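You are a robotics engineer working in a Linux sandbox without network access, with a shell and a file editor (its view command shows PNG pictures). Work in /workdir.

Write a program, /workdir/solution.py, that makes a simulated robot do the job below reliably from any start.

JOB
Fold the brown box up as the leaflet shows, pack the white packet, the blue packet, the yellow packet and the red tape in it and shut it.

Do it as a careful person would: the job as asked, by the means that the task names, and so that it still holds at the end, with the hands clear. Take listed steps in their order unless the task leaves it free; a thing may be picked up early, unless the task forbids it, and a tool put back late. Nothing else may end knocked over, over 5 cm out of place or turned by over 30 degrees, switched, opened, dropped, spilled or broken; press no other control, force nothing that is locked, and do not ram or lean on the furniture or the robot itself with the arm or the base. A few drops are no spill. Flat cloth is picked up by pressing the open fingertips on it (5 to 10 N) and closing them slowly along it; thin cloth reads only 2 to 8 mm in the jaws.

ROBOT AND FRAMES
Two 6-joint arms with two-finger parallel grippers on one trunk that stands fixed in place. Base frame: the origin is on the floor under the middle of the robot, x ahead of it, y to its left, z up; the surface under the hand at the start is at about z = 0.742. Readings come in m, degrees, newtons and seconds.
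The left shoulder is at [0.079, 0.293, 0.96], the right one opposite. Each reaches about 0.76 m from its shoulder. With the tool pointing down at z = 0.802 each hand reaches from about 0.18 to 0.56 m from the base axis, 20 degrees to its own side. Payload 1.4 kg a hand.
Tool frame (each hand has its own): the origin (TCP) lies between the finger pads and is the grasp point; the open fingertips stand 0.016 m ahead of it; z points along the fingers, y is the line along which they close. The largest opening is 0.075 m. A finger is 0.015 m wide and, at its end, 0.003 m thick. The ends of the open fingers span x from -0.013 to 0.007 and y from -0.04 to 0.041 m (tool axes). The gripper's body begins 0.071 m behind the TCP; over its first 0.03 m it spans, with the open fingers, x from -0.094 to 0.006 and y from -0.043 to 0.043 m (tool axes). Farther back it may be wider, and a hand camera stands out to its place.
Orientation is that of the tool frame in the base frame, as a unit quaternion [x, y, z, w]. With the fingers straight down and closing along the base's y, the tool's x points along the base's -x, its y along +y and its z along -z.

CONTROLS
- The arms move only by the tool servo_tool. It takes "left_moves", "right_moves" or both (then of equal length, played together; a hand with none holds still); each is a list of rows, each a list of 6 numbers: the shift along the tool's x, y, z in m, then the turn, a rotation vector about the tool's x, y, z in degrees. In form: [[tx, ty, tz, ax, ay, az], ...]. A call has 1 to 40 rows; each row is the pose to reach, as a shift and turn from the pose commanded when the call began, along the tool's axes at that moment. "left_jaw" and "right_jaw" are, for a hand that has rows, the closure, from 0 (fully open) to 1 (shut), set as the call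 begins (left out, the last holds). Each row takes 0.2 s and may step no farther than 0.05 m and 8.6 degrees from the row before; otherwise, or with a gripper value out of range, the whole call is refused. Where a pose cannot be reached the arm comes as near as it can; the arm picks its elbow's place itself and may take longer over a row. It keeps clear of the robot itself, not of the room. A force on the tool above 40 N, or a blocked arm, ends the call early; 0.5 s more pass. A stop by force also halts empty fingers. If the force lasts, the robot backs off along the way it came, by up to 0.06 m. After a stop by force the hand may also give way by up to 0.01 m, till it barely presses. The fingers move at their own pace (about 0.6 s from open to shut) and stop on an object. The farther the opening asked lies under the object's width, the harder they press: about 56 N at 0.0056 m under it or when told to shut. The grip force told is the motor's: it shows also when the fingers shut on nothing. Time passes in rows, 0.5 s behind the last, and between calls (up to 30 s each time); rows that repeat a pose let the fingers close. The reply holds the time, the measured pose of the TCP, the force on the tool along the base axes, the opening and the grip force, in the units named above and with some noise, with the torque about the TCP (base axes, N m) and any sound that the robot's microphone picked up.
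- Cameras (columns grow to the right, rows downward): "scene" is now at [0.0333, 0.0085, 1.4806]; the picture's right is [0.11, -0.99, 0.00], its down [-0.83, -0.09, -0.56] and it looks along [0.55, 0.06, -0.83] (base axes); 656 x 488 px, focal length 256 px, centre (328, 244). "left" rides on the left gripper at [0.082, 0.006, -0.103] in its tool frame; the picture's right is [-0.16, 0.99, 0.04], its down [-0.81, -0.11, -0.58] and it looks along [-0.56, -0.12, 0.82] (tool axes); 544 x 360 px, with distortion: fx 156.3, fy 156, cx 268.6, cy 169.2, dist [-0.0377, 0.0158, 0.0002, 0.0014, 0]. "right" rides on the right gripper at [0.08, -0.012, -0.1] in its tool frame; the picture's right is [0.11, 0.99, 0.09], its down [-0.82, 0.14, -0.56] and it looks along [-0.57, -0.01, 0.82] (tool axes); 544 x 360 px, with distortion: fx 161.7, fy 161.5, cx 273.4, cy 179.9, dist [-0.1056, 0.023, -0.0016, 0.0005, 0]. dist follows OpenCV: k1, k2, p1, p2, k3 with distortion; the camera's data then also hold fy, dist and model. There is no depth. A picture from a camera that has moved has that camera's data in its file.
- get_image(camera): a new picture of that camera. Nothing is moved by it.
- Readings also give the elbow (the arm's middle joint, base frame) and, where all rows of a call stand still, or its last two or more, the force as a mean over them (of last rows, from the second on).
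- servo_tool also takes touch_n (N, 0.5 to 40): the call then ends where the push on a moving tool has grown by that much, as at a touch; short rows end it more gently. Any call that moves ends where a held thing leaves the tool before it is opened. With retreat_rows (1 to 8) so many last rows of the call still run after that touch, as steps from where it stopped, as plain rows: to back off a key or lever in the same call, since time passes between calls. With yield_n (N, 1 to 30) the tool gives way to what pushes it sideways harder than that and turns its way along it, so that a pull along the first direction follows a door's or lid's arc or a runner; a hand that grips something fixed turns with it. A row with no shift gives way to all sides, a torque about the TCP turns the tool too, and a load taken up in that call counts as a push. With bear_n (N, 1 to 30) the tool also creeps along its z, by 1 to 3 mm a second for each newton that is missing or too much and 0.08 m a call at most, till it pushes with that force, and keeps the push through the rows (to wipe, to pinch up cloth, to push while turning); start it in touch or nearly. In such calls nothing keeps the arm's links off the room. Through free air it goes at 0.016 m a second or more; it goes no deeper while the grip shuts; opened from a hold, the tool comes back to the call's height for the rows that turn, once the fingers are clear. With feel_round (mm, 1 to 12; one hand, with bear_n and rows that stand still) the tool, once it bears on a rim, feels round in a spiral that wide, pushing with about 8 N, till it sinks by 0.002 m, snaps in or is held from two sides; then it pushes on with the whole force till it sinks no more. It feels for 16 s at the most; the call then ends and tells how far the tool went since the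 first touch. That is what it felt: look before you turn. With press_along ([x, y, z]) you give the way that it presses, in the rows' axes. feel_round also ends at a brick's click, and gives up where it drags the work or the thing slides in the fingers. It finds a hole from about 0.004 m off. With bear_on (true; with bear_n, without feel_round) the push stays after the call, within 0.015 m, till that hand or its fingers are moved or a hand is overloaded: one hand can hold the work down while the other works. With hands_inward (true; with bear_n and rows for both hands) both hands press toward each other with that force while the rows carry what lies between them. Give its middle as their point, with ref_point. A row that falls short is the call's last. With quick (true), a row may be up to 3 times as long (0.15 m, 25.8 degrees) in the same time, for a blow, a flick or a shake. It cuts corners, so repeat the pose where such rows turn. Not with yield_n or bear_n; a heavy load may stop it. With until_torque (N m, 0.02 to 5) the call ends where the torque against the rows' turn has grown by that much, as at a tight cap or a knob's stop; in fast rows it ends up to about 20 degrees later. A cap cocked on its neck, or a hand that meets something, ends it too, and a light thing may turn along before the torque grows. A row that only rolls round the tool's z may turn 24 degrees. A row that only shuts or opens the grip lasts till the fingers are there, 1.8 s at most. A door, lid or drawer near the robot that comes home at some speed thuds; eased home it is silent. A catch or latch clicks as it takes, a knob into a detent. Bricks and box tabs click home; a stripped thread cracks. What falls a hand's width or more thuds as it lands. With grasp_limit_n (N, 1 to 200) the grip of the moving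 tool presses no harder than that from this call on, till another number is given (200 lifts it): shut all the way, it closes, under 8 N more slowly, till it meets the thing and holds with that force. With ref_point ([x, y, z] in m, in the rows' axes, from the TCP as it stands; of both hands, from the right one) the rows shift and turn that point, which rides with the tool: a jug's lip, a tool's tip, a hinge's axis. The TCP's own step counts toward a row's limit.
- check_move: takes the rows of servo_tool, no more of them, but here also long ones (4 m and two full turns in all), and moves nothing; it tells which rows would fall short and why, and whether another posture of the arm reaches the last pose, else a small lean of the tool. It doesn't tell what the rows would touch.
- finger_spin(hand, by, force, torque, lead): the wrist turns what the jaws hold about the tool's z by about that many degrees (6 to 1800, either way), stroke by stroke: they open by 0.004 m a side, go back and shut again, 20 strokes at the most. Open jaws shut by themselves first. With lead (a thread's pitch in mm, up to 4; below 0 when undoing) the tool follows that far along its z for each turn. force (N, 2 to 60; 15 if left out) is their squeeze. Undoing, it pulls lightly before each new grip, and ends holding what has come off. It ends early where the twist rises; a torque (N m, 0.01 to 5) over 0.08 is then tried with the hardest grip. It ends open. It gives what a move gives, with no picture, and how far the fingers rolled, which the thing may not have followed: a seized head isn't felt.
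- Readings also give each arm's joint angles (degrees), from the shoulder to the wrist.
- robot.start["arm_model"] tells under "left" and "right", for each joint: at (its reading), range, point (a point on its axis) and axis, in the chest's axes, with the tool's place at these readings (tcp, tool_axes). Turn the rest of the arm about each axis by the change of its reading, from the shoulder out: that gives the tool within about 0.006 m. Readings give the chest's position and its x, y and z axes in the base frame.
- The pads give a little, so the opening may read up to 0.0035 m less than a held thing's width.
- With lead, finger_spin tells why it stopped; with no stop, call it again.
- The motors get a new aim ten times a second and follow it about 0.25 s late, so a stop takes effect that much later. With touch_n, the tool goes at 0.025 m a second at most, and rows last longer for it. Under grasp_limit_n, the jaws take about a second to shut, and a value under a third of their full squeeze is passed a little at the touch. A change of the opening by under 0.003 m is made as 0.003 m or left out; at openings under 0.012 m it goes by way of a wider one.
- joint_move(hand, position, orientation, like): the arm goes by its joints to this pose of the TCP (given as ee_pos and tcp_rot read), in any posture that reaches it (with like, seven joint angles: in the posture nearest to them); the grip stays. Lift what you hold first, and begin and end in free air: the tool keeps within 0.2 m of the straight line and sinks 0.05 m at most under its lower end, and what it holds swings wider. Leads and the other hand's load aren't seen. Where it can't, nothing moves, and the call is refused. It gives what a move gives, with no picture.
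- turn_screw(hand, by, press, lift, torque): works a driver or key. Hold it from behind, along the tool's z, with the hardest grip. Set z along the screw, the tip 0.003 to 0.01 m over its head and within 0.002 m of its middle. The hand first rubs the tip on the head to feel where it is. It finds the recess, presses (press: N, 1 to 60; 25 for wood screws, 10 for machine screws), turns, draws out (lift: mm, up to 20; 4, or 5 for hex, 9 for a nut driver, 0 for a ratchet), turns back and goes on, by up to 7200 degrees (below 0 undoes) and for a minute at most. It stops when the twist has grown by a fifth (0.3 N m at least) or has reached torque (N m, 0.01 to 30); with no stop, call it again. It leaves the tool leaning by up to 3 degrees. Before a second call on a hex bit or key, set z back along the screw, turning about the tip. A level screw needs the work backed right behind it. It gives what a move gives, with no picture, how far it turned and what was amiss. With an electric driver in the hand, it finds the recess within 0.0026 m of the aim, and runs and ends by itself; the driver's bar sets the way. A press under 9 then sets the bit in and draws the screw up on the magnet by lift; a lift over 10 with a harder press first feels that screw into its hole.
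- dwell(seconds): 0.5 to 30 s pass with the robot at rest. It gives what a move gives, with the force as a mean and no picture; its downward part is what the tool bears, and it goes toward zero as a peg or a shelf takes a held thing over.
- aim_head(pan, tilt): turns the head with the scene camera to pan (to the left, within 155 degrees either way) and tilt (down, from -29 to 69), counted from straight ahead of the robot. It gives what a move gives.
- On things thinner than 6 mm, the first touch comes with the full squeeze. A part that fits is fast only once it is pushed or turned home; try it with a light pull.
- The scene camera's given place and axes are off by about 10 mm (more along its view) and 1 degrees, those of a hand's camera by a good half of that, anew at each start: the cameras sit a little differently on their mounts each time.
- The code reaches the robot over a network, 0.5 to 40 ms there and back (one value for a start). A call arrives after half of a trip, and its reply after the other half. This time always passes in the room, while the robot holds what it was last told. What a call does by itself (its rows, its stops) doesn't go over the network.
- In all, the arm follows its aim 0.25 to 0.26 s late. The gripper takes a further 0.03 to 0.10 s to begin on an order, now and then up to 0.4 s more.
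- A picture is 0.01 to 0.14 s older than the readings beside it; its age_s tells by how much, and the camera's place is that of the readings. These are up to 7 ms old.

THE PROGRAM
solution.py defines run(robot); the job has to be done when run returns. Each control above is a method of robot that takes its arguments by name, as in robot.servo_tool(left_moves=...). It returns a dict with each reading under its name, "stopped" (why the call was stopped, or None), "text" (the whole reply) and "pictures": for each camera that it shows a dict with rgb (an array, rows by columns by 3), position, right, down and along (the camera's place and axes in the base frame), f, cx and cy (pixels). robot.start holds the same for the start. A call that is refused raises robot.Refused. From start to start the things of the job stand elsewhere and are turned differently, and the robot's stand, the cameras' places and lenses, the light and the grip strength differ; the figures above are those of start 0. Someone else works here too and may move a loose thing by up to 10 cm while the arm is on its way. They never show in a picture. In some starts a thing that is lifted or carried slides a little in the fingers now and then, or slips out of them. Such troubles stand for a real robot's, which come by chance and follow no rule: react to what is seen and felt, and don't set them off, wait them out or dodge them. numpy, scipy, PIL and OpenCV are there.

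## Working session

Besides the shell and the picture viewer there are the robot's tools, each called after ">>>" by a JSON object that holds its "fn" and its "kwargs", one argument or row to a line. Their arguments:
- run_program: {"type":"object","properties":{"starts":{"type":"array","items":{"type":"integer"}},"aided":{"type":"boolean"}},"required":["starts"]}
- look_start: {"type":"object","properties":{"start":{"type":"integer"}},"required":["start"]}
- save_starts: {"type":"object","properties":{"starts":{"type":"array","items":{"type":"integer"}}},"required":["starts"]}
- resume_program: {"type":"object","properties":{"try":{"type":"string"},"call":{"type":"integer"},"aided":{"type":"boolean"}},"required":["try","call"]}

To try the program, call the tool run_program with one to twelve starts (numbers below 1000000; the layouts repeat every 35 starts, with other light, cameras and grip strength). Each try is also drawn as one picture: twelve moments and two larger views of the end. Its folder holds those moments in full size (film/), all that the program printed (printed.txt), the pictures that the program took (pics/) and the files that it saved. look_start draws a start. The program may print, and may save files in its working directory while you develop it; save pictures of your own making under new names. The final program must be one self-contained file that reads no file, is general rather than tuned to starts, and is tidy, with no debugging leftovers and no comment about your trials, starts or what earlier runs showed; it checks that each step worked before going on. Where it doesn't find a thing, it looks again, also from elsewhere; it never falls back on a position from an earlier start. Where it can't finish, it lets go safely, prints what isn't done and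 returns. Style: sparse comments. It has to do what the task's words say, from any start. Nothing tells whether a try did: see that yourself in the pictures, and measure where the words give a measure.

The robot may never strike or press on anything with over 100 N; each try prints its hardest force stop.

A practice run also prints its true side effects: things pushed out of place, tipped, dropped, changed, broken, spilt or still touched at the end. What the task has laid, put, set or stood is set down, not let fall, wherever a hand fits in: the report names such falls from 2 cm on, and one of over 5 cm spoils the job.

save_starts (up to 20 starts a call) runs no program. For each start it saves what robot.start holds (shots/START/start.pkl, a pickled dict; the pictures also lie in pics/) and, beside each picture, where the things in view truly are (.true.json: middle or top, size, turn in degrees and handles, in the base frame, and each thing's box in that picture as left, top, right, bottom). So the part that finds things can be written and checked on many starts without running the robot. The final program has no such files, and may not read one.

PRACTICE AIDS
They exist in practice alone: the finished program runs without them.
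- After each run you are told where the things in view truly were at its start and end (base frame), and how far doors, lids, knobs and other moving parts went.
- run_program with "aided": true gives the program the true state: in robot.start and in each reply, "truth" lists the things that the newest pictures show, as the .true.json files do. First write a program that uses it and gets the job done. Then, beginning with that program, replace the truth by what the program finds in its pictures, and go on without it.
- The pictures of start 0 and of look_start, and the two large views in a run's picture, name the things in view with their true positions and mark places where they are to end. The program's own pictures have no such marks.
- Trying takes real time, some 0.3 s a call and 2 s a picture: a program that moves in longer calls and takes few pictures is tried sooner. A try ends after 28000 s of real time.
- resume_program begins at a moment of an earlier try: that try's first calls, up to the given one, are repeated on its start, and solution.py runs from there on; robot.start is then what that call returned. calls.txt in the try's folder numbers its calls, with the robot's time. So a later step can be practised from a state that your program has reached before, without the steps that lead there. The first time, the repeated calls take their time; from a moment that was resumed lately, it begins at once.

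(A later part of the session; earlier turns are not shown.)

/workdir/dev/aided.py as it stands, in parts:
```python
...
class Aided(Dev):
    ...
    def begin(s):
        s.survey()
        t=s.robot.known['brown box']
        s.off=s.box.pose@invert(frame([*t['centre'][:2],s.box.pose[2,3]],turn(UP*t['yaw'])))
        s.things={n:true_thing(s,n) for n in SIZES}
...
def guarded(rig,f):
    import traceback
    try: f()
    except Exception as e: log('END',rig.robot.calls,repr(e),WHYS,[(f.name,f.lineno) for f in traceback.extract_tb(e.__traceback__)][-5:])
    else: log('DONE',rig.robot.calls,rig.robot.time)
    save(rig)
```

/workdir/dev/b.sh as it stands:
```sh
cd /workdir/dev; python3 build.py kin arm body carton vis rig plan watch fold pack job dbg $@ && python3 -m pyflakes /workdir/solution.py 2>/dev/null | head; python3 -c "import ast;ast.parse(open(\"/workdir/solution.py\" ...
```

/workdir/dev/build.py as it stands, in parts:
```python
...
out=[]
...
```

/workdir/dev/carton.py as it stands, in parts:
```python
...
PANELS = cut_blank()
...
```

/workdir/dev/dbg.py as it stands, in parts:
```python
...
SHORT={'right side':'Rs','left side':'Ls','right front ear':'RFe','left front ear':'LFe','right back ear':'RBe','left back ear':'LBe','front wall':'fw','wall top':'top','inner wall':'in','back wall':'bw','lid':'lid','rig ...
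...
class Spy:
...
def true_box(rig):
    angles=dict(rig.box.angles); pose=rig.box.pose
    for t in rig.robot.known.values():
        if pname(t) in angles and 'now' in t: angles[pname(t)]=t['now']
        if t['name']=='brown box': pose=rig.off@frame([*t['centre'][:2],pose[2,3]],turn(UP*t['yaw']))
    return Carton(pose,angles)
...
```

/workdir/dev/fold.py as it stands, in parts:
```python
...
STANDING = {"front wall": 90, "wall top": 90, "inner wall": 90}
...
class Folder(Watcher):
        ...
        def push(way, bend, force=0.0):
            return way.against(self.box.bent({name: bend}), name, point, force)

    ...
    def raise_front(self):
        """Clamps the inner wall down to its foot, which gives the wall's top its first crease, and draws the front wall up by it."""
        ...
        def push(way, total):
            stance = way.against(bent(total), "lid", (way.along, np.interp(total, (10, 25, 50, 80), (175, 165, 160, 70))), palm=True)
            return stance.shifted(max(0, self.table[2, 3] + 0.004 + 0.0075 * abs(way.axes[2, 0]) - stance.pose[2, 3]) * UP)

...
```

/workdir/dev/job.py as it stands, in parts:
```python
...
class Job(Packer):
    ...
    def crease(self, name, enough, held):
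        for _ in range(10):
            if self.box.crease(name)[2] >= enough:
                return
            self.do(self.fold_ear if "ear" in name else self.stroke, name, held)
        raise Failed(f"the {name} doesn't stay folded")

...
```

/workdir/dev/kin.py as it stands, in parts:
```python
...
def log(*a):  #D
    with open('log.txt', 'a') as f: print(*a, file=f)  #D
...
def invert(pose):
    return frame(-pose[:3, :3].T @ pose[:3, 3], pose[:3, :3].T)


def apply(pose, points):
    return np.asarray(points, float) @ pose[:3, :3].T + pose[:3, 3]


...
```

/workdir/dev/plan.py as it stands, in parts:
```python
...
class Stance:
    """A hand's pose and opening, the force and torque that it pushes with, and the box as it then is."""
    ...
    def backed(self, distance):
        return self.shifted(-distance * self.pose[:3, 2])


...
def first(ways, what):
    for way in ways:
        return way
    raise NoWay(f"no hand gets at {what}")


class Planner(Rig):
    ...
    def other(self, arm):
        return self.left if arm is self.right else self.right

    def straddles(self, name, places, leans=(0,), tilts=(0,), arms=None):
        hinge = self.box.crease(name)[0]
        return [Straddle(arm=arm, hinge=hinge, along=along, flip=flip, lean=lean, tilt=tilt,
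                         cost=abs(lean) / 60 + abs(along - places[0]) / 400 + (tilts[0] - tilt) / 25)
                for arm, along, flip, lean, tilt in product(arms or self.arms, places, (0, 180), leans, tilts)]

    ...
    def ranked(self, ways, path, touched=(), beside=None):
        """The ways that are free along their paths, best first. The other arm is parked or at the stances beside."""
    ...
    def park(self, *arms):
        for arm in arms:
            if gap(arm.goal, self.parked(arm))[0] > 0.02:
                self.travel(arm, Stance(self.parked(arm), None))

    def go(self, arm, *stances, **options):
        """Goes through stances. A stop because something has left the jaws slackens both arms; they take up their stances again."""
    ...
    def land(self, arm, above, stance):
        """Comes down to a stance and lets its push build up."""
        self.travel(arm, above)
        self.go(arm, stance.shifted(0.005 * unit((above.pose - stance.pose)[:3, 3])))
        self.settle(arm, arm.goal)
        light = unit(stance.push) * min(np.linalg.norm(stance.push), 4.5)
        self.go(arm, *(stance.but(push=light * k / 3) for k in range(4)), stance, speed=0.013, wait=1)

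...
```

>>> {"fn": "run_program", "kwargs": {
  "starts": [21,4,0,8,13],
  "aided": true
}}

```text
start 21: the program ran to its end; ended at 357 s after 203 calls; force stops 0; side effects: none; picture: runs/076_start21/film.png
truly, at the start (base frame, m): brown box middle [0.386, -0.063, 0.75], turned 173.0 degrees; white packet middle [0.472, 0.172, 0.759], turned 78.0 degrees; brown box inside top [0.386, -0.065, 0.751], turned 173.0 degrees; blue packet middle [0.594, 0.135, 0.759], turned 65.0 degrees; yellow packet middle [0.4, 0.222, 0.758], turned -19.0 degrees; red tape middle [0.324, 0.18, 0.758], turned 21.0 degrees; brown box right side middle [0.27, -0.05, 0.75], turned to 0.0 degrees (shut 90.0, open 0.0); brown box right back ear middle [0.256, -0.171, 0.75], turned to 0.0 degrees (shut 90.0, open 0.0); brown box inner wall middle [0.407, 0.115, 0.75], turned to 0.0 degrees (shut 90.0, open 0.0); brown box wall top middle [0.404, 0.087, 0.75], turned to -0.0 degrees (shut 90.0, open 0.0); brown box right front ear middle [0.284, 0.072, 0.75], turned to -0.0 degrees (shut 90.0, open 0.0); brown box back wall middle [0.373, -0.185, 0.75], turned to -0.0 degrees (shut 90.0, open 0.0); brown box front wall middle [0.4, 0.058, 0.75], turned to -0.0 degrees (shut 90.0, open 0.0); small buffing wheel middle [0.301, 0.381, 0.755], turned -74.0 degrees; knurled nut middle [0.372, 0.382, 0.756], turned 108.0 degrees; large buffing wheel middle [0.226, 0.389, 0.755], turned -97.0 degrees
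truly, at the end (base frame, m): brown box middle [0.366, -0.055, 0.75], turned 176.0 degrees; white packet middle [0.472, 0.172, 0.759], turned 78.0 degrees; brown box inside top [0.366, -0.057, 0.751], turned 176.0 degrees; blue packet middle [0.594, 0.135, 0.759], turned 65.0 degrees; yellow packet middle [0.4, 0.222, 0.758], turned -19.0 degrees; red tape middle [0.323, 0.182, 0.758], turned 19.0 degrees; brown box left side middle [0.483, -0.063, 0.75], turned to 0.1 degrees (shut 90.0, open 0.0); brown box left back ear middle [0.475, -0.185, 0.75], turned to 0.0 degrees (shut 90.0, open 0.0); brown box left front ear middle [0.492, 0.059, 0.75], turned to 0.0 degrees (shut 90.0, open 0.0); box leaflet middle [0.665, -0.13, 0.881], turned -91.0 degrees; brown box back wall middle [0.358, -0.177, 0.75], turned to 0.0 degrees (shut 90.0, open 0.0); brown box front wall middle [0.375, 0.067, 0.75], turned to 0.0 degrees (shut 90.0, open 0.0); brown box wall top middle [0.377, 0.096, 0.75], turned to -0.0 degrees (shut 90.0, open 0.0); brown box inner wall middle [0.379, 0.124, 0.75], turned to -0.0 degrees (shut 90.0, open 0.0); brown box right side middle [0.25, -0.047, 0.75], turned to 0.0 degrees (shut 90.0, open 0.0); brown box left lid wing middle [0.457, -0.305, 0.75], turned to 0.0 degrees (shut 90.0, open 0.0)
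truly, parts that move: brown box right side turns from 90 (shut) to 0 (open) degrees: 0 at the start, 0 to 0.1 on the way, 0 at the end; brown box right back ear turns from 90 (shut) to 0 (open) degrees: 0 at the start, 0 to 0.1 on the way, 0.1 at the end; brown box inner wall turns from 90 (shut) to 0 (open) degrees: 0 at the start, 0 to 0 on the way, -0 at the end; brown box wall top turns from 90 (shut) to 0 (open) degrees: -0 at the start, -0 to -0 on the way, -0 at the end; brown box right front ear turns from 90 (shut) to 0 (open) degrees: -0 at the start, -0 to -0 on the way, -0 at the end; brown box back wall turns from 90 (shut) to 0 (open) degrees: -0 at the start, -0 to 0.1 on the way, 0 at the end; brown box front wall turns from 90 (shut) to 0 (open) degrees: -0 at the start, -0 to 0.2 on the way, 0 at the end; brown box right lid wing turns from 90 (shut) to 0 (open) degrees: 0 at the start, 0 to 0 on the way, 0 at the end

start 4: the program ran to its end; ended at 351 s after 202 calls; force stops 0; side effects: none; picture: runs/076_start4/film.png
truly, at the start (base frame, m): brown box middle [0.393, -0.143, 0.75], turned 168.0 degrees; white packet middle [0.421, 0.098, 0.76], turned -165.0 degrees; brown box inside top [0.392, -0.144, 0.752], turned 168.0 degrees; blue packet middle [0.313, 0.122, 0.759], turned 141.0 degrees; yellow packet middle [0.442, 0.166, 0.759], turned -8.0 degrees; red tape middle [0.593, 0.143, 0.758], turned 104.0 degrees; knurled nut middle [0.405, 0.284, 0.756], turned 139.0 degrees; brown box right side middle [0.278, -0.118, 0.75], turned to 0.0 degrees (shut 90.0, open 0.0); oil bottle middle [0.404, 0.349, 0.787], turned -82.0 degrees; small buffing wheel middle [0.328, 0.301, 0.756], turned -99.0 degrees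; brown box right front ear middle [0.304, 0.002, 0.75], turned to -0.0 degrees (shut 90.0, open 0.0); brown box front wall middle [0.418, -0.023, 0.75], turned to -0.0 degrees (shut 90.0, open 0.0); large buffing wheel middle [0.254, 0.286, 0.756], turned -91.0 degrees; brown box wall top middle [0.424, 0.005, 0.75], turned to -0.0 degrees (shut 90.0, open 0.0); brown box right back ear middle [0.253, -0.237, 0.75], turned to 0.0 degrees (shut 90.0, open 0.0); brown box inner wall middle [0.43, 0.033, 0.75], turned to 0.0 degrees (shut 90.0, open 0.0)
truly, at the end (base frame, m): brown box middle [0.398, -0.141, 0.75], turned 167.0 degrees; white packet middle [0.421, 0.1, 0.76], turned -166.0 degrees; brown box inside top [0.398, -0.143, 0.752], turned 167.0 degrees; blue packet middle [0.313, 0.122, 0.759], turned 141.0 degrees; yellow packet middle [0.442, 0.166, 0.759], turned -8.0 degrees; red tape middle [0.593, 0.143, 0.758], turned 104.0 degrees; brown box right side middle [0.284, -0.115, 0.75], turned to 0.1 degrees (shut 90.0, open 0.0); brown box right back ear middle [0.257, -0.234, 0.75], turned to 0.1 degrees (shut 90.0, open 0.0); brown box right front ear middle [0.311, 0.004, 0.75], turned to 0.1 degrees (shut 90.0, open 0.0); brown box back wall middle [0.371, -0.261, 0.75], turned to 0.0 degrees (shut 90.0, open 0.0); brown box front wall middle [0.425, -0.022, 0.75], turned to 0.2 degrees (shut 90.0, open 0.0); brown box wall top middle [0.432, 0.006, 0.75], turned to -0.0 degrees (shut 90.0, open 0.0); brown box inner wall middle [0.438, 0.034, 0.75], turned to -0.0 degrees (shut 90.0, open 0.0); brown box left side middle [0.512, -0.167, 0.75], turned to 0.1 degrees (shut 90.0, open 0.0); brown box right lid wing middle [0.24, -0.354, 0.75],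 turned to 0.0 degrees (shut 90.0, open 0.0); polishing case middle [0.243, 0.525, 0.786], turned -91.0 degrees
truly, parts that move: brown box right side turns from 90 (shut) to 0 (open) degrees: 0 at the start, 0 to 13 on the way, 0.1 at the end; brown box right front ear turns from 90 (shut) to 0 (open) degrees: -0 at the start, -0 to 0.1 on the way, 0.1 at the end; brown box front wall turns from 90 (shut) to 0 (open) degrees: -0 at the start, -0 to 0.3 on the way, 0.2 at the end; brown box wall top turns from 90 (shut) to 0 (open) degrees: -0 at the start, -0 to -0 on the way, -0 at the end; brown box right back ear turns from 90 (shut) to 0 (open) degrees: 0 at the start, 0 to 0.1 on the way, 0.1 at the end; brown box inner wall turns from 90 (shut) to 0 (open) degrees: 0 at the start, 0 to 0 on the way, -0 at the end; brown box back wall turns from 90 (shut) to 0 (open) degrees: -0 at the start, -0 to 0.1 on the way, 0 at the end; brown box left side turns from 90 (shut) to 0 (open) degrees: 0 at the start, 0 to 0.1 on the way, 0.1 at the end

start 0: the program ran to its end; ended at 88 s after 46 calls; force stops 1, the hardest at 40 N; side effects: kit box is still touched; picture: runs/076_start0/film.png
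truly, at the start (base frame, m): brown box middle [0.477, -0.112, 0.743], turned -168.0 degrees; white packet middle [0.636, 0.15, 0.753], turned -162.0 degrees; brown box inside top [0.477, -0.113, 0.745], turned -168.0 degrees; blue packet middle [0.384, 0.172, 0.752], turned 8.0 degrees; yellow packet middle [0.716, 0.172, 0.752], turned 163.0 degrees; red tape middle [0.513, 0.161, 0.751], turned -162.0 degrees; brown box right side middle [0.362, -0.136, 0.743], turned to 0.0 degrees (shut 90.0, open 0.0); brown box right front ear middle [0.337, -0.016, 0.743], turned to -0.0 degrees (shut 90.0, open 0.0); large buffing wheel middle [0.311, 0.322, 0.749], turned -113.0 degrees; brown box inner wall middle [0.44, 0.064, 0.743], turned to 0.0 degrees (shut 90.0, open 0.0); brown box right back ear middle [0.387, -0.255, 0.743], turned to 0.0 degrees (shut 90.0, open 0.0); brown box wall top middle [0.446, 0.036, 0.743], turned to -0.0 degrees (shut 90.0, open 0.0); small buffing wheel middle [0.431, 0.339, 0.749], turned -111.0 degrees; brown box front wall middle [0.451, 0.008, 0.743], turned to -0.0 degrees (shut 90.0, open 0.0); knurled nut middle [0.513, 0.301, 0.749], turned 61.0 degrees; medium buffing wheel middle [0.198, 0.311, 0.749], turned -28.0 degrees
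truly, at the end (base frame, m): brown box middle [0.478, -0.112, 0.743], turned -168.0 degrees; white packet middle [0.636, 0.15, 0.753], turned -162.0 degrees; brown box inside top [0.479, -0.113, 0.745], turned -168.0 degrees; blue packet middle [0.384, 0.172, 0.752], turned 8.0 degrees; yellow packet middle [0.716, 0.172, 0.752], turned 163.0 degrees; red tape middle [0.513, 0.161, 0.751], turned -162.0 degrees; brown box right side middle [0.364, -0.135, 0.746], turned to 7.2 degrees (shut 90.0, open 0.0); brown box right front ear middle [0.339, -0.015, 0.746], turned to 0.0 degrees (shut 90.0, open 0.0); brown box right back ear middle [0.389, -0.255, 0.746], turned to 0.0 degrees (shut 90.0, open 0.0); brown box front wall middle [0.454, 0.008, 0.743], turned to 0.2 degrees (shut 90.0, open 0.0); brown box back wall middle [0.503, -0.231, 0.743], turned to 0.2 degrees (shut 90.0, open 0.0); brown box wall top middle [0.448, 0.036, 0.743], turned to -0.0 degrees (shut 90.0, open 0.0); brown box inner wall middle [0.442, 0.064, 0.743], turned to -0.0 degrees (shut 90.0, open 0.0); brown box left side middle [0.593, -0.088, 0.743], turned to 0.1 degrees (shut 90.0, open 0.0); brown box right lid wing middle [0.423, -0.371, 0.743], turned to 0.0 degrees (shut 90.0, open 0.0); brown box left front ear middle [0.568, 0.032, 0.743], turned to 0.0 degrees (shut 90.0, open 0.0)
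truly, parts that move: brown box right side turns from 90 (shut) to 0 (open) degrees: 0 at the start, 0 to 26.4 on the way, 7.2 at the end; brown box right front ear turns from 90 (shut) to 0 (open) degrees: -0 at the start, -0 to -0 on the way, 0 at the end; brown box inner wall turns from 90 (shut) to 0 (open) degrees: 0 at the start, 0 to 0 on the way, -0 at the end; brown box right back ear turns from 90 (shut) to 0 (open) degrees: 0 at the start, 0 to 0 on the way, 0 at the end; brown box wall top turns from 90 (shut) to 0 (open) degrees: -0 at the start, -0 to -0 on the way, -0 at the end; brown box front wall turns from 90 (shut) to 0 (open) degrees: -0 at the start, -0 to 0.2 on the way, 0.2 at the end; brown box back wall turns from 90 (shut) to 0 (open) degrees: -0 at the start, -0 to 0.2 on the way, 0.2 at the end; brown box right lid wing turns from 90 (shut) to 0 (open) degrees: 0 at the start, 0 to 0 on the way, 0 at the end

start 8: the program ran to its end; ended at 631 s after 323 calls; force stops 0; side effects: none; picture: runs/076_start8/film.png
truly, at the start (base frame, m): brown box middle [0.487, -0.079, 0.742], turned 177.0 degrees; white packet middle [0.372, 0.233, 0.751], turned -66.0 degrees; brown box inside top [0.487, -0.081, 0.743], turned 177.0 degrees; blue packet middle [0.368, 0.155, 0.751], turned -19.0 degrees; yellow packet middle [0.555, 0.274, 0.75], turned 45.0 degrees; red tape middle [0.577, 0.193, 0.75], turned -51.0 degrees; brown box right side middle [0.37, -0.072, 0.742], turned to 0.0 degrees (shut 90.0, open 0.0); brown box right front ear middle [0.378, 0.05, 0.742], turned to -0.0 degrees (shut 90.0, open 0.0); brown box right back ear middle [0.364, -0.194, 0.742], turned to 0.0 degrees (shut 90.0, open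 0.0); polishing case middle [0.305, 0.602, 0.777], turned -90.0 degrees; medium buffing wheel middle [0.211, 0.359, 0.747], turned -81.0 degrees; brown box front wall middle [0.495, 0.043, 0.742], turned to -0.0 degrees (shut 90.0, open 0.0); large buffing wheel middle [0.311, 0.354, 0.747], turned -104.0 degrees; brown box wall top middle [0.496, 0.072, 0.742], turned to -0.0 degrees (shut 90.0, open 0.0); brown box back wall middle [0.48, -0.201, 0.742], turned to -0.0 degrees (shut 90.0, open 0.0); brown box inner wall middle [0.498, 0.1, 0.742], turned to 0.0 degrees (shut 90.0, open 0.0)
truly, at the end (base frame, m): brown box middle [0.441, -0.103, 0.742], turned 180.0 degrees; white packet middle [0.372, 0.233, 0.751], turned -66.0 degrees; brown box inside top [0.441, -0.105, 0.743], turned 180.0 degrees; blue packet middle [0.368, 0.155, 0.751], turned -19.0 degrees; yellow packet middle [0.555, 0.274, 0.75], turned 45.0 degrees; red tape middle [0.577, 0.193, 0.75], turned -51.0 degrees; brown box right back ear middle [0.367, -0.195, 0.776], turned to 91.0 degrees (shut 90.0, open 0.0); brown box back wall middle [0.441, -0.225, 0.742], turned to -0.2 degrees (shut 90.0, open 0.0); brown box right side middle [0.341, -0.103, 0.766], turned to 69.6 degrees (shut 90.0, open 0.0); brown box left back ear middle [0.515, -0.197, 0.776], turned to 89.2 degrees (shut 90.0, open 0.0); brown box right lid wing middle [0.333, -0.345, 0.742], turned to 0.1 degrees (shut 90.0, open 0.0); brown box lid middle [0.441, -0.342, 0.742], turned to 0.1 degrees (shut 90.0, open 0.0); brown box left side middle [0.542, -0.103, 0.766], turned to 68.7 degrees (shut 90.0, open 0.0); brown box right front ear middle [0.368, -0.008, 0.776], turned to 87.6 degrees (shut 90.0, open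 0.0); brown box left lid wing middle [0.548, -0.346, 0.742], turned to 0.2 degrees (shut 90.0, open 0.0); brown box lid flap middle [0.44, -0.455, 0.742], turned to 0.0 degrees (shut 90.0, open 0.0)
truly, parts that move: brown box right side turns from 90 (shut) to 0 (open) degrees: 0 at the start, 0 to 129 on the way, 69.6 at the end; brown box right front ear turns from 90 (shut) to 0 (open) degrees: -0 at the start, -0 to 148.4 on the way, 87.6 at the end; brown box right back ear turns from 90 (shut) to 0 (open) degrees: 0 at the start, 0 to 153.9 on the way, 91 at the end; brown box front wall turns from 90 (shut) to 0 (open) degrees: -0 at the start, -0.1 to 0.2 on the way, 0 at the end; brown box wall top turns from 90 (shut) to 0 (open) degrees: -0 at the start, -0 to 21.3 on the way, 8.8 at the end; brown box back wall turns from 90 (shut) to 0 (open) degrees: -0 at the start, -0.2 to 0.2 on the way, -0.2 at the end; brown box inner wall turns from 90 (shut) to 0 (open) degrees: 0 at the start, 0 to 76.4 on the way, 43.4 at the end; brown box right lid wing turns from 90 (shut) to 0 (open) degrees: 0 at the start, 0 to 0.1 on the way, 0.1 at the end

start 13: the program ran to its end; ended at 676 s after 340 calls; force stops 0; side effects: none; picture: runs/076_start13/film.png
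truly, at the start (base frame, m): brown box middle [0.384, -0.126, 0.743], turned 151.0 degrees; white packet middle [0.514, 0.12, 0.752], turned -22.0 degrees; brown box inside top [0.384, -0.127, 0.744], turned 151.0 degrees; blue packet middle [0.305, 0.274, 0.752], turned 91.0 degrees; yellow packet middle [0.329, 0.147, 0.751], turned 64.0 degrees; red tape middle [0.433, 0.222, 0.751], turned 38.0 degrees; brown box right side middle [0.282, -0.07, 0.743], turned to 0.0 degrees (shut 90.0, open 0.0); brown box right back ear middle [0.223, -0.177, 0.743], turned to 0.0 degrees (shut 90.0, open 0.0); brown box back wall middle [0.326, -0.233, 0.743], turned to -0.0 degrees (shut 90.0, open 0.0); small buffing wheel middle [0.399, 0.346, 0.748], turned -96.0 degrees; brown box right front ear middle [0.341, 0.038, 0.743], turned to -0.0 degrees (shut 90.0, open 0.0); brown box front wall middle [0.443, -0.019, 0.743], turned to -0.0 degrees (shut 90.0, open 0.0); brown box left side middle [0.487, -0.182, 0.743], turned to 0.0 degrees (shut 90.0, open 0.0); large buffing wheel middle [0.256, 0.352, 0.748], turned -91.0 degrees; brown box wall top middle [0.457, 0.007, 0.743], turned to -0.0 degrees (shut 90.0, open 0.0); brown box inner wall middle [0.471, 0.032, 0.743], turned to -0.0 degrees (shut 90.0, open 0.0)
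truly, at the end (base frame, m): brown box middle [0.386, -0.118, 0.743], turned 177.0 degrees; white packet middle [0.514, 0.12, 0.752], turned -22.0 degrees; brown box inside top [0.386, -0.119, 0.744], turned 177.0 degrees; blue packet middle [0.305, 0.274, 0.752], turned 91.0 degrees; yellow packet middle [0.329, 0.147, 0.751], turned 64.0 degrees; red tape middle [0.433, 0.222, 0.751], turned 38.0 degrees; brown box right back ear middle [0.308, -0.207, 0.777], turned to 90.2 degrees (shut 90.0, open 0.0); brown box back wall middle [0.38, -0.24, 0.743], turned to -0.2 degrees (shut 90.0, open 0.0); brown box right side middle [0.286, -0.113, 0.767], turned to 70.1 degrees (shut 90.0, open 0.0); brown box left back ear middle [0.45, -0.214, 0.774], turned to 89.1 degrees (shut 90.0, open 0.0); brown box right lid wing middle [0.267, -0.355, 0.743], turned to 0.0 degrees (shut 90.0, open 0.0); brown box lid middle [0.374, -0.357, 0.743], turned to 0.2 degrees (shut 90.0, open 0.0); brown box left side middle [0.483, -0.122, 0.768], turned to 77.8 degrees (shut 90.0, open 0.0); brown box right front ear middle [0.318, -0.021, 0.777], turned to 90.4 degrees (shut 90.0, open 0.0); brown box left lid wing middle [0.481, -0.365, 0.743], turned to 0.0 degrees (shut 90.0, open 0.0); brown box lid flap middle [0.369, -0.469, 0.743], turned to 0.0 degrees (shut 90.0, open 0.0)
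truly, parts that move: brown box right side turns from 90 (shut) to 0 (open) degrees: 0 at the start, 0 to 130.7 on the way, 70.1 at the end; brown box right back ear turns from 90 (shut) to 0 (open) degrees: 0 at the start, 0 to 152.7 on the way, 90.2 at the end; brown box back wall turns from 90 (shut) to 0 (open) degrees: -0 at the start, -0.2 to -0 on the way, -0.2 at the end; brown box right front ear turns from 90 (shut) to 0 (open) degrees: -0 at the start, -0 to 154.2 on the way, 90.4 at the end; brown box front wall turns from 90 (shut) to 0 (open) degrees: -0 at the start, -0.1 to 0.2 on the way, 0 at the end; brown box left side turns from 90 (shut) to 0 (open) degrees: 0 at the start, 0 to 131.9 on the way, 77.8 at the end; brown box wall top turns from 90 (shut) to 0 (open) degrees: -0 at the start, -0 to 13.8 on the way, 1.1 at the end; brown box inner wall turns from 90 (shut) to 0 (open) degrees: -0 at the start, -0 to 87.6 on the way, 50 at the end
```

```bash
cd /workdir/runs; for d in 076*; do echo == $d; tail -n +7 $d/log.txt | grep -v squeeze | sed 's/: [rl] [-0-9,]* / /' | cut -c1-150 | tr -d '\n' | sed -E 's/ +/ /g; s/ [0-9]+ watch: \|/ ->/g; s/([0-9]+ (stroke|drag|fold_ear|carry|raise))/\n\1/g' ; echo; done | head -330
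```

```text
== 076_start0

38 stroke right side 138 r(0,180,0,30)0.9 # 46 servo_tool stopped in row 2 (right hand): the force on the tool passed its limit at 40 N (the readings are from after the stop); th []END 46 Failed('the right hand was stopped') {} [('do', 1472), ('act', 1462), ('stroke', 1042), ('tilt_to', 1030), ('go', 899)]
== 076_start13

37 stroke left side 138 r(0,180,0,30)1.0 45 held -13,3,25,25 e-3,-2,1 F-1,-0,26 o43.8 | box384,-126/151 Ls=6 -> box384,-125/
15151 stroke left side 138 r(0,180,0,30)1.0 58 held -16,3,38,34 e-0,-2,2 F0,1,26 o62.6 | Ls=44 -> Ls=
2264 stroke left side 138 r(0,180,0,30)1.0 73 held -15,4,32,32 e-5,-3,3 F-1,0,23 o54.2 | box383,-124/152 Ls=62 -> box382,-123/152 Ls=
3379 stroke left side 138 r(0,180,0,30)1.0 89 held -22,2,3,17 e-3,-2,1 F-2,1,26 o28.8 | Ls=106 -> box380,-122/152 Ls=
6295 stroke left side 138 r(0,180,0,30)1.0 104 held -40,3,-13,19 e-3,-3,2 F-0,0,20 o30.2 | Ls=132 -> box380,-121/152 Ls=
78110 stroke right side 138 r(0,0,0,30)1.0 120 held -10,4,27,26 e5,2,2 F2,1,26 o43.4 | box379,-120/152 Rs=1 -> box381,-122/
152126 stroke right side 138 r(0,0,0,30)1.0 137 held -6,3,38,32 e9,3,3 F2,0,25 o52.6 | box382,-122/152 Rs=39 -> box385,-124/151 Rs=
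18143 stroke right side 138 r(0,0,0,30)1.0 151 held -13,4,34,32 e5,2,3 F3,0,26 o54.4 | box386,-124/151 Rs=57 -> box387,-125/151 Rs=
30157 stroke right side 138 r(0,0,0,30)1.0 168 held -18,3,7,18 e4,3,2 F2,1,28 o29.8 | Rs=102 -> box388,-126/151 Rs=
59174 stroke right side 138 r(0,0,0,30)1.0 183 held -37,3,-13,18 e3,2,2 F1,1,19 o28.2 | box387,-125/151 Rs=131 -> box388,-126/151 Rs=
77189 stroke inner wall 92 l(-50,0,0,30)1.0 201 held -4,2,46,32 e1,-5,1 F2,-2,25 o58.4 | box388,-126/151 in=26 top=13 -> box388,-127/151 in=10 top=
0207 stroke inner wall 92 l(-50,0,0,30)1.0 217 held -10,2,43,33 e-1,-0,1 F1,0,26 o61.2 | in=36 top=12 -> box387,-128/151 in=17 top=
1223 stroke inner wall 92 l(-50,0,0,30)1.0 229 held -11,3,41,34 e1,-0,1 F0,1,26 o61.0 | in=50 top=9 -> in=25 top=
1235 stroke inner wall 92 l(-50,0,0,30)1.0 245 held -17,2,23,24 e1,2,1 F-0,1,26 o45.4 | in=77 top=12 -> box387,-129/151 in=43 top=
1251 stroke inner wall 92 r(-50,0,0,30)1.0 259 held -25,2,17,26 e3,0,1 F2,1,26 o47.6 | in=88 top=10 -> box387,-130/151 in=50 top=
1265 fold_ear left front ear 150 r(15,-45,0)0.1 l(42,0,0)0.3 275 start e0,-0,1 F-1,-1,1 | 277 held e-8,-8,6 F-1,-3,2 | LFe=149 Ls=83 travel lacks -0.6 4 left # 280 servo_tool ['left hand out of reach, approached as far as the arm can: row 6 (row 6: the arm would meet the other arm; short by 0.02 m and 4. -> LFe=88 Ls=
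78283 fold_ear right front ear 150 l(15,45,0)1.0 r(15,0,0)1.0 291 start e0,1,1 F0,0,1 | 293 held e5,1,-3 F4,-2,1 | RFe=154 Rs=71 -> RFe=
91298 fold_ear left back ear 150 r(15,-90,0)1.0 l(15,0,0)1.0 307 start e0,1,-2 F1,1,1 | 309 held e-4,-1,1 F1,1,1 | LBe=151 Ls=72 -> LBe=89 no way no hand gets at the right back ear {'plate0': 21, 'reach': 16, 'plate1': 3} course [ 389.4 -116.6 178.8] []
314 drag r(0,180,0,87)1.0 [ 389.4 -116.6 178.8] 318 pinched e4,-1,0 F-1,0,1 o2.2 | box383,-128/151 Ls=86 RFe=90 
319 dragged e3,3,-0 F2,3,0 o2.2 | box386,-117/177 -> box386,-118/177 Ls=
78323 fold_ear right back ear 150 r(0,-90,0)0.9 l(15,0,0)1.0 333 start e1,-2,-1 F-1,-1,2 | 335 held e5,0,-2 F-1,-0,-1 | RBe=153 Rs=70 -> RBe=
90340 raise_front l(0,0,0,10)1.0 r(15,0,0)1.0END 340 SystemError('stop') {} [('guarded', 1640), ('work', 1524), ('do', 1472), ('act', 1463), ('planned', 1637)]
== 076_start21

38 stroke left side 138 r(22,180,0,30)1.0 47 held -15,-1,26,22 e-1,-2,-2 F-2,-0,24 o47.1 | box385,-63/174 -> box384,-62/
17453 stroke left side 138 r(22,180,0,30)1.0 64 held -15,-1,24,22 e-1,-4,-3 F-1,0,23 o45.5 | box384,-62/174 -> box382,-61/
17470 stroke left side 138 r(0,180,0,30)1.0 82 held -15,-1,25,22 e-1,-3,-2 F-1,1,22 o46.5 | box382,-61/174 -> box380,-60/
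17488 stroke left side 138 r(0,180,0,30)1.0 99 held -16,-1,25,22 e-0,-3,-3 F0,1,23 o46.8 | box380,-60/174 -> box379,-60/
174105 stroke left side 138 r(0,180,0,30)1.0 117 held -15,-1,24,21 e-1,-4,-3 F-1,0,24 o45.2 | box378,-59/175 -> box376,-59/
175123 stroke left side 138 r(0,180,0,30)1.0 134 held -15,-1,25,22 e-1,-3,-2 F-1,0,23 o45.8 | box376,-59/175 -> box374,-58/
175140 stroke left side 138 r(0,180,0,30)1.0 152 held -16,-1,25,22 e0,-3,-3 F-1,-0,24 o47.3 | box374,-58/175 R=323,180,758/20 -> box372,-57/175 R=323,181,758/
20158 stroke left side 138 r(0,180,0,30)1.0 168 held -15,-1,25,22 e-1,-3,-2 F-1,-0,23 o45.5 | box371,-57/175 R=323,181,758/19 -> box370,-57/
176174 stroke left side 138 r(0,180,0,30)1.0 183 held -16,-1,24,22 e-0,-4,-3 F-0,-0,22 o46.0 | box370,-56/176 -> box368,-56/
176189 stroke left side 138 r(0,180,0,30)1.0 197 held -16,-1,24,22 e-0,-4,-2 F-1,-0,24 o46.3 | box368,-56/176 -> box366,-55/176END 203 Failed("the left side doesn't stay folded") {} [('guarded', 1640), ('work', 1519), ('crease', 1499)]
== 076_start4

40 stroke right side 138 r(22,0,0,30)1.0 50 held -8,3,27,25 e7,2,3 F1,0,27 o41.0 | box392,-142/168 ->
56 stroke right side 138 r(22,0,0,30)1.0 67 held -9,4,25,24 e7,2,3 F1,1,27 o39.8 | box392,-141/168 -> box392,-142/
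16873 stroke right side 138 r(22,0,0,30)1.0 83 held -9,4,25,25 e6,3,3 F2,1,27 o40.6 | box392,-141/168 -> box393,-142/
16889 stroke right side 138 r(22,0,0,30)1.0 98 held -9,4,26,25 e7,2,3 F1,-0,28 o40.6 | box393,-141/168 -> box394,-142/
168104 stroke right side 138 r(22,0,0,30)1.0 115 held -9,3,26,25 e7,3,2 F2,-0,27 o40.6 | box394,-141/168 W=421,99,760/-165 -> box395,-142/
168121 stroke right side 138 r(22,0,0,30)1.0 131 held -9,4,26,25 e7,3,2 F1,0,27 o40.7 | box395,-141/167 -> box396,-142/
167137 stroke right side 138 r(0,0,0,30)1.0 149 held -8,4,26,25 e7,3,3 F2,1,26 o40.6 | box396,-141/167 -> box396,-142/
167155 stroke right side 138 r(0,0,0,30)1.0 166 held -8,4,26,25 e7,3,3 F1,0,27 o41.0 | box396,-141/167 -> box397,-141/
167172 stroke right side 138 r(0,0,0,30)1.0 181 held -9,4,26,25 e7,3,3 F1,0,28 o40.8 | box397,-141/167 W=421,100,760/-165 -> box398,-141/
167187 stroke right side 138 r(0,0,0,30)1.0 196 held -10,3,26,25 e6,2,2 F1,1,28 o41.8 | box397,-141/167 -> box398,-141/167END 202 Failed("the right side doesn't stay folded") {} [('guarded', 1640), ('work', 1519), ('crease', 1499)]
== 076_start8

38 stroke right side 138 r(-22,0,-12,30)1.0 48 held -13,5,38,35 e4,2,3 F1,-1,26 o59.5 | Rs=41 -> box487,-79/177 Rs=
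2054 stroke right side 138 r(-50,0,-12,30)1.0 61 held -15,6,33,34 e4,2,3 F2,-0,27 o56.7 | Rs=61 -> box487,-79/177 Rs=
3367 stroke right side 138 r(0,0,-22,30)1.0 78 held -22,7,4,22 e3,3,3 F2,-0,28 o30.1 | Rs=106 -> box487,-79/177 Rs=
6184 stroke right side 138 r(0,0,-12,22)1.0 95 held -40,5,-10,17 e3,3,2 F-0,-1,21 o32.2 | Rs=129 -> box487,-79/177 Rs=76 no way no hand gets at the left side {'reach': 420} course [443.6 -45.7 156. ] []
101 drag r(0,0,0,90)1.0 [443.6 -45.7 156. ] 104 pinched e-2,-0,-1 F0,1,1 o2.1 | box490,-79/177 Rs=89 
105 dragged e-2,1,-0 F2,2,-1 o2.1 | box447,-43/156 -> Rs=
76109 stroke left side 138 r(50,180,12,30)1.0 120 held -14,5,37,35 e-3,-0,2 F-2,0,24 o58.8 | box447,-44/156 Ls=40 -> box447,-43/156 Ls=
19126 stroke left side 138 r(22,180,12,30)1.0 136 held -19,5,30,33 e0,1,1 F-0,0,25 o56.0 | box445,-43/157 Ls=59 -> Ls=
32142 stroke left side 138 r(22,180,12,30)1.0 154 held -21,5,4,20 e-3,-2,2 F-2,0,25 o29.4 | Ls=103 -> box443,-42/157 Ls=59 Rs=
75160 stroke left side 138 r(0,180,12,30)1.0 171 held -40,5,-14,20 e-2,-0,3 F-1,0,20 o29.7 | Ls=129 -> box443,-41/157 Ls=
76177 stroke inner wall 92 l(-50,0,0,30)1.0 190 held -6,5,46,36 e-0,-4,4 F-2,1,26 o60.9 | in=21 top=18 -> in=7 top=
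5196 stroke inner wall 92 l(-50,0,0,30)1.0 205 held -9,4,43,35 e2,-1,3 F1,-1,26 o61.2 | in=33 top=18 -> box442,-42/157 in=15 top=
6211 stroke inner wall 92 l(-50,0,0,30)1.0 220 held -9,5,39,33 e1,-2,3 F-0,-0,26 o55.6 | box442,-44/157 in=47 top=14 -> box441,-45/157 in=24 top=
7226 stroke inner wall 92 l(-50,0,0,30)1.0 234 held -17,5,19,25 e1,0,3 F1,-1,28 o41.3 | in=74 top=21 -> box441,-46/157 in=41 top=
9240 stroke inner wall 92 l(-50,0,0,30)1.0 249 held -29,5,15,30 e2,1,3 F1,-0,28 o50.8 | in=76 top=19 -> box440,-47/157 in=44 top=9 no way no hand gets at the left front ear {'reach': 27, 'touched1': 7, 'things1': 6} course [ 443.6 -105.7 -180. ] []
255 drag r(0,0,0,90)1.0 [ 443.6 -105.7 -180. ] 259 pinched e0,2,-1 F1,-1,-0 o2.1 | box440,-48/157 Rs=90 
260 dragged e1,1,0 F-1,-4,-3 o2.1 | box441,-103/180 Ls=75 in=43 -> Rs=
76264 fold_ear left front ear 150 l(30,45,0)0.7 r(15,0,0)1.0 270 start e2,1,-2 F-3,1,0 | 272 held e-5,-1,3 F4,-3,0 | LFe=149 Ls=68 -> LFe=
88277 fold_ear right front ear 150 l(15,90,0)0.9 r(15,0,0)1.0 285 start e2,-2,-0 F1,1,2 | 287 held e3,-0,-1 F-2,1,-1 | RFe=148 Rs=70 -> RFe=
88292 fold_ear left back ear 150 r(15,-45,0)0.4 l(15,0,0)1.0 300 start e0,-0,-0 F-0,-0,1 | 302 held e-5,1,2 F5,2,0 | LBe=151 Ls=69 -> LBe=
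89307 fold_ear right back ear 150 r(15,-90,0)1.0 l(15,0,0)1.0 316 start e0,-1,-0 F2,0,2 | 318 held e6,1,-1 F-2,1,-0 | RBe=154 -> RBe=
91323 raise_front l(-30,0,0,10)1.0 r(15,0,0)1.0END 323 SystemError('stop') {} [('guarded', 1640), ('work', 1524), ('do', 1472), ('act', 1463), ('planned', 1637)]
```

```bash
cd /workdir/runs; for d in 076*; do echo == $d; grep squeeze $d/log.txt | cut -d'|' -f1| head -7; done; grep -h "squeeze" 076_start13/log.txt | sed -n '11p'
```

```text
== 076_start0
  43 squeeze -12,-1,55,-4: r 113,1,-2 e4,1,-2 F2,-0,25 o66.4 
== 076_start13
  41 squeeze -14,2,51,-0: r -110,-1,1 e-1,-1,1 F-0,-1,26 o65.6 
  56 squeeze -17,2,49,2: r -108,-1,2 e1,-1,1 F-0,-0,25 o66.8 
  69 squeeze -19,2,47,2: r -106,0,2 e-0,0,1 F-0,1,26 o65.5 
  84 squeeze -25,2,42,2: r -100,-0,2 e0,-0,1 F0,0,27 o67.4 
  100 squeeze -41,2,17,1: r -79,-0,1 e3,-0,-0 F1,-1,21 o57.7 
  116 squeeze -13,2,52,-1: r 111,0,0 e2,0,0 F1,0,27 o65.2 
  133 squeeze -15,2,51,-1: r 110,1,1 e1,1,1 F-0,1,26 o65.9 
== 076_start21
  43 squeeze -14,0,54,-2: r -111,21,-1 e-2,-1,-1 F-1,-1,25 o68.1 
  60 squeeze -13,0,54,-2: r -112,20,-1 e-3,-2,-1 F-1,-0,24 o67.3 
  78 squeeze -15,1,52,-1: r -110,-2,-0 e-1,-2,-0 F-1,0,24 o67.6 
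  95 squeeze -15,1,54,-1: r -111,-1,-0 e-2,-1,-0 F-0,1,25 o68.6 
  113 squeeze -15,1,52,-1: r -110,-3,-0 e-1,-3,-0 F1,1,25 o66.8 
  130 squeeze -14,1,54,-1: r -111,-1,-0 e-2,-1,-0 F-0,1,24 o67.6 
  148 squeeze -15,1,54,-1: r -111,-1,-0 e-2,-1,-0 F-0,-0,25 o68.9 
== 076_start4
  46 squeeze -13,1,50,-2: r 110,-20,-1 e1,2,-1 F1,0,26 o63.4 
  63 squeeze -14,1,49,-2: r 109,-20,-0 e0,2,-0 F0,1,26 o62.2 
  79 squeeze -14,1,48,-1: r 109,-20,0 e-0,2,-0 F1,-0,25 o62.6 
  94 squeeze -13,1,49,-2: r 109,-20,-1 e0,2,-1 F2,-1,26 o62.6 
  111 squeeze -14,1,49,-2: r 109,-20,-0 e0,2,-0 F-0,-0,26 o62.6 
  127 squeeze -13,1,49,-2: r 110,-18,-1 e1,4,-1 F2,0,27 o62.6 
  145 squeeze -14,1,49,-2: r 109,3,-0 e0,3,-0 F2,-0,26 o63.0 
== 076_start8
  44 squeeze -11,-0,54,-2: r 113,25,-1 e4,3,-3 F1,-1,26 o65.5 
  59 squeeze -14,0,51,1: r 110,52,1 e4,2,-2 F1,0,26 o65.5 
  74 squeeze -19,1,46,2: r 105,4,1 e4,4,-3 F0,-1,25 o64.8 
  91 squeeze -41,4,16,3: r 79,2,3 e-3,2,0 F0,-1,21 o56.7 
  116 squeeze -14,5,53,3: r -111,51,4 e-2,1,2 F1,-0,25 o67.5 
  134 squeeze -20,4,48,5: r -105,24,5 e1,2,2 F-1,-1,27 o67.9 
  149 squeeze -22,5,43,5: r -102,22,5 e-0,0,2 F-0,-0,26 o65.1 
  197 squeeze -11,1,57,-2: l 51,-171,-0 e1,1,-1 F-1,0,26 o68.6 | box388,-125/151
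```

```bash
cd /workdir/dev
cat > x3.py <<'E'
from aided import *
def first_stroke(s,name,S,side):
    _, length, angle = s.box.crease(name); W=68; pin=(length-W,1.5); press=28
    def path(way):
        st=way.at(pin,-2.5,75,press,.08); return [st.backed(.025),st,st.backed(.07),way.at(pin,22,W-3,press)]
    try: way=first(s.ranked(s.straddles(name,(0,-22,22,-36,36),(0,12,-12,22,-22,30,-30)),path,STANDING if name in STANDING else {name,PANELS[name].parent}),name)
    except NoWay: return log(name,'noway')
    arm=way.arm; out=[]
    def rec():
        B=true_box(s); f=apply(invert(B.crease(name)[0])@arm.pose,[[0,arm.opening/2,0],[0,-arm.opening/2,0]])[:,1:]*1000; f=f[np.argsort(f[:,0])]
        out.append(f"{B.crease(name)[2]:.0f}/{arm.opening*1000:.1f}/{s.robot.reply[arm.name+'_grip_force']:.0f}(i{f[0,0]:.0f} dz{f[1,1]-f[0,1]:.1f} F{arm.force@way.hinge[:3,1]:.0f})")
    def at(t,share=0):
        st=way.at(pin,t,min(W,arm.opening*1000),press,share); st.push[:3]-=side*way.hinge[:3,1]; return st
    s.park(s.other(arm))
    try:
        s.land(arm,*way.path[:2]); J={arm:.052}
        s.go(arm,at(-2.5,.08),jaws=J,grasp_limit_n=16,wait=6); rec()
        s.go(arm,*map(at,(-2.5,-2.5,-2.5,-2.5,0,2.5,5)),jaws=J,grasp_limit_n=20); rec()
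        s.go(arm,at(5),jaws=J,grasp_limit_n=S,wait=1); rec()
        s.go(arm,*map(at,(7,9,11)),jaws=None); rec()
        s.go(arm,*map(at,(13,15,17)),jaws=None,wait=15); rec(); w=arm.opening*1000
        s.go(arm,way.at(pin,0,w,12),jaws=None); s.go(arm,way.at(pin,0,W+4,0),grasp_limit_n=200)
    except Failed: out.append('STOP'); s.go(arm,Stance(arm.goal,.075),grasp_limit_n=200)
    s.go(arm,way.path[2]); s.box=true_box(s)
    log(SHORT[name],arm.name[0],f'S{S} s{side} L{way.lean}',*out,'rest %.0f'%s.box.crease(name)[2])
def run(robot):
    s=Aided(Spy(robot)); s.begin(); open('log.txt','w')
    def work():
        for a in (('left side',27,3),('left wing',31,3),('right side',27,3),('right wing',31,3),('flap',27,0)): first_stroke(s,*a)
    guarded(s,work)
E
bash b.sh aided x3
```

```text
(no output)
```

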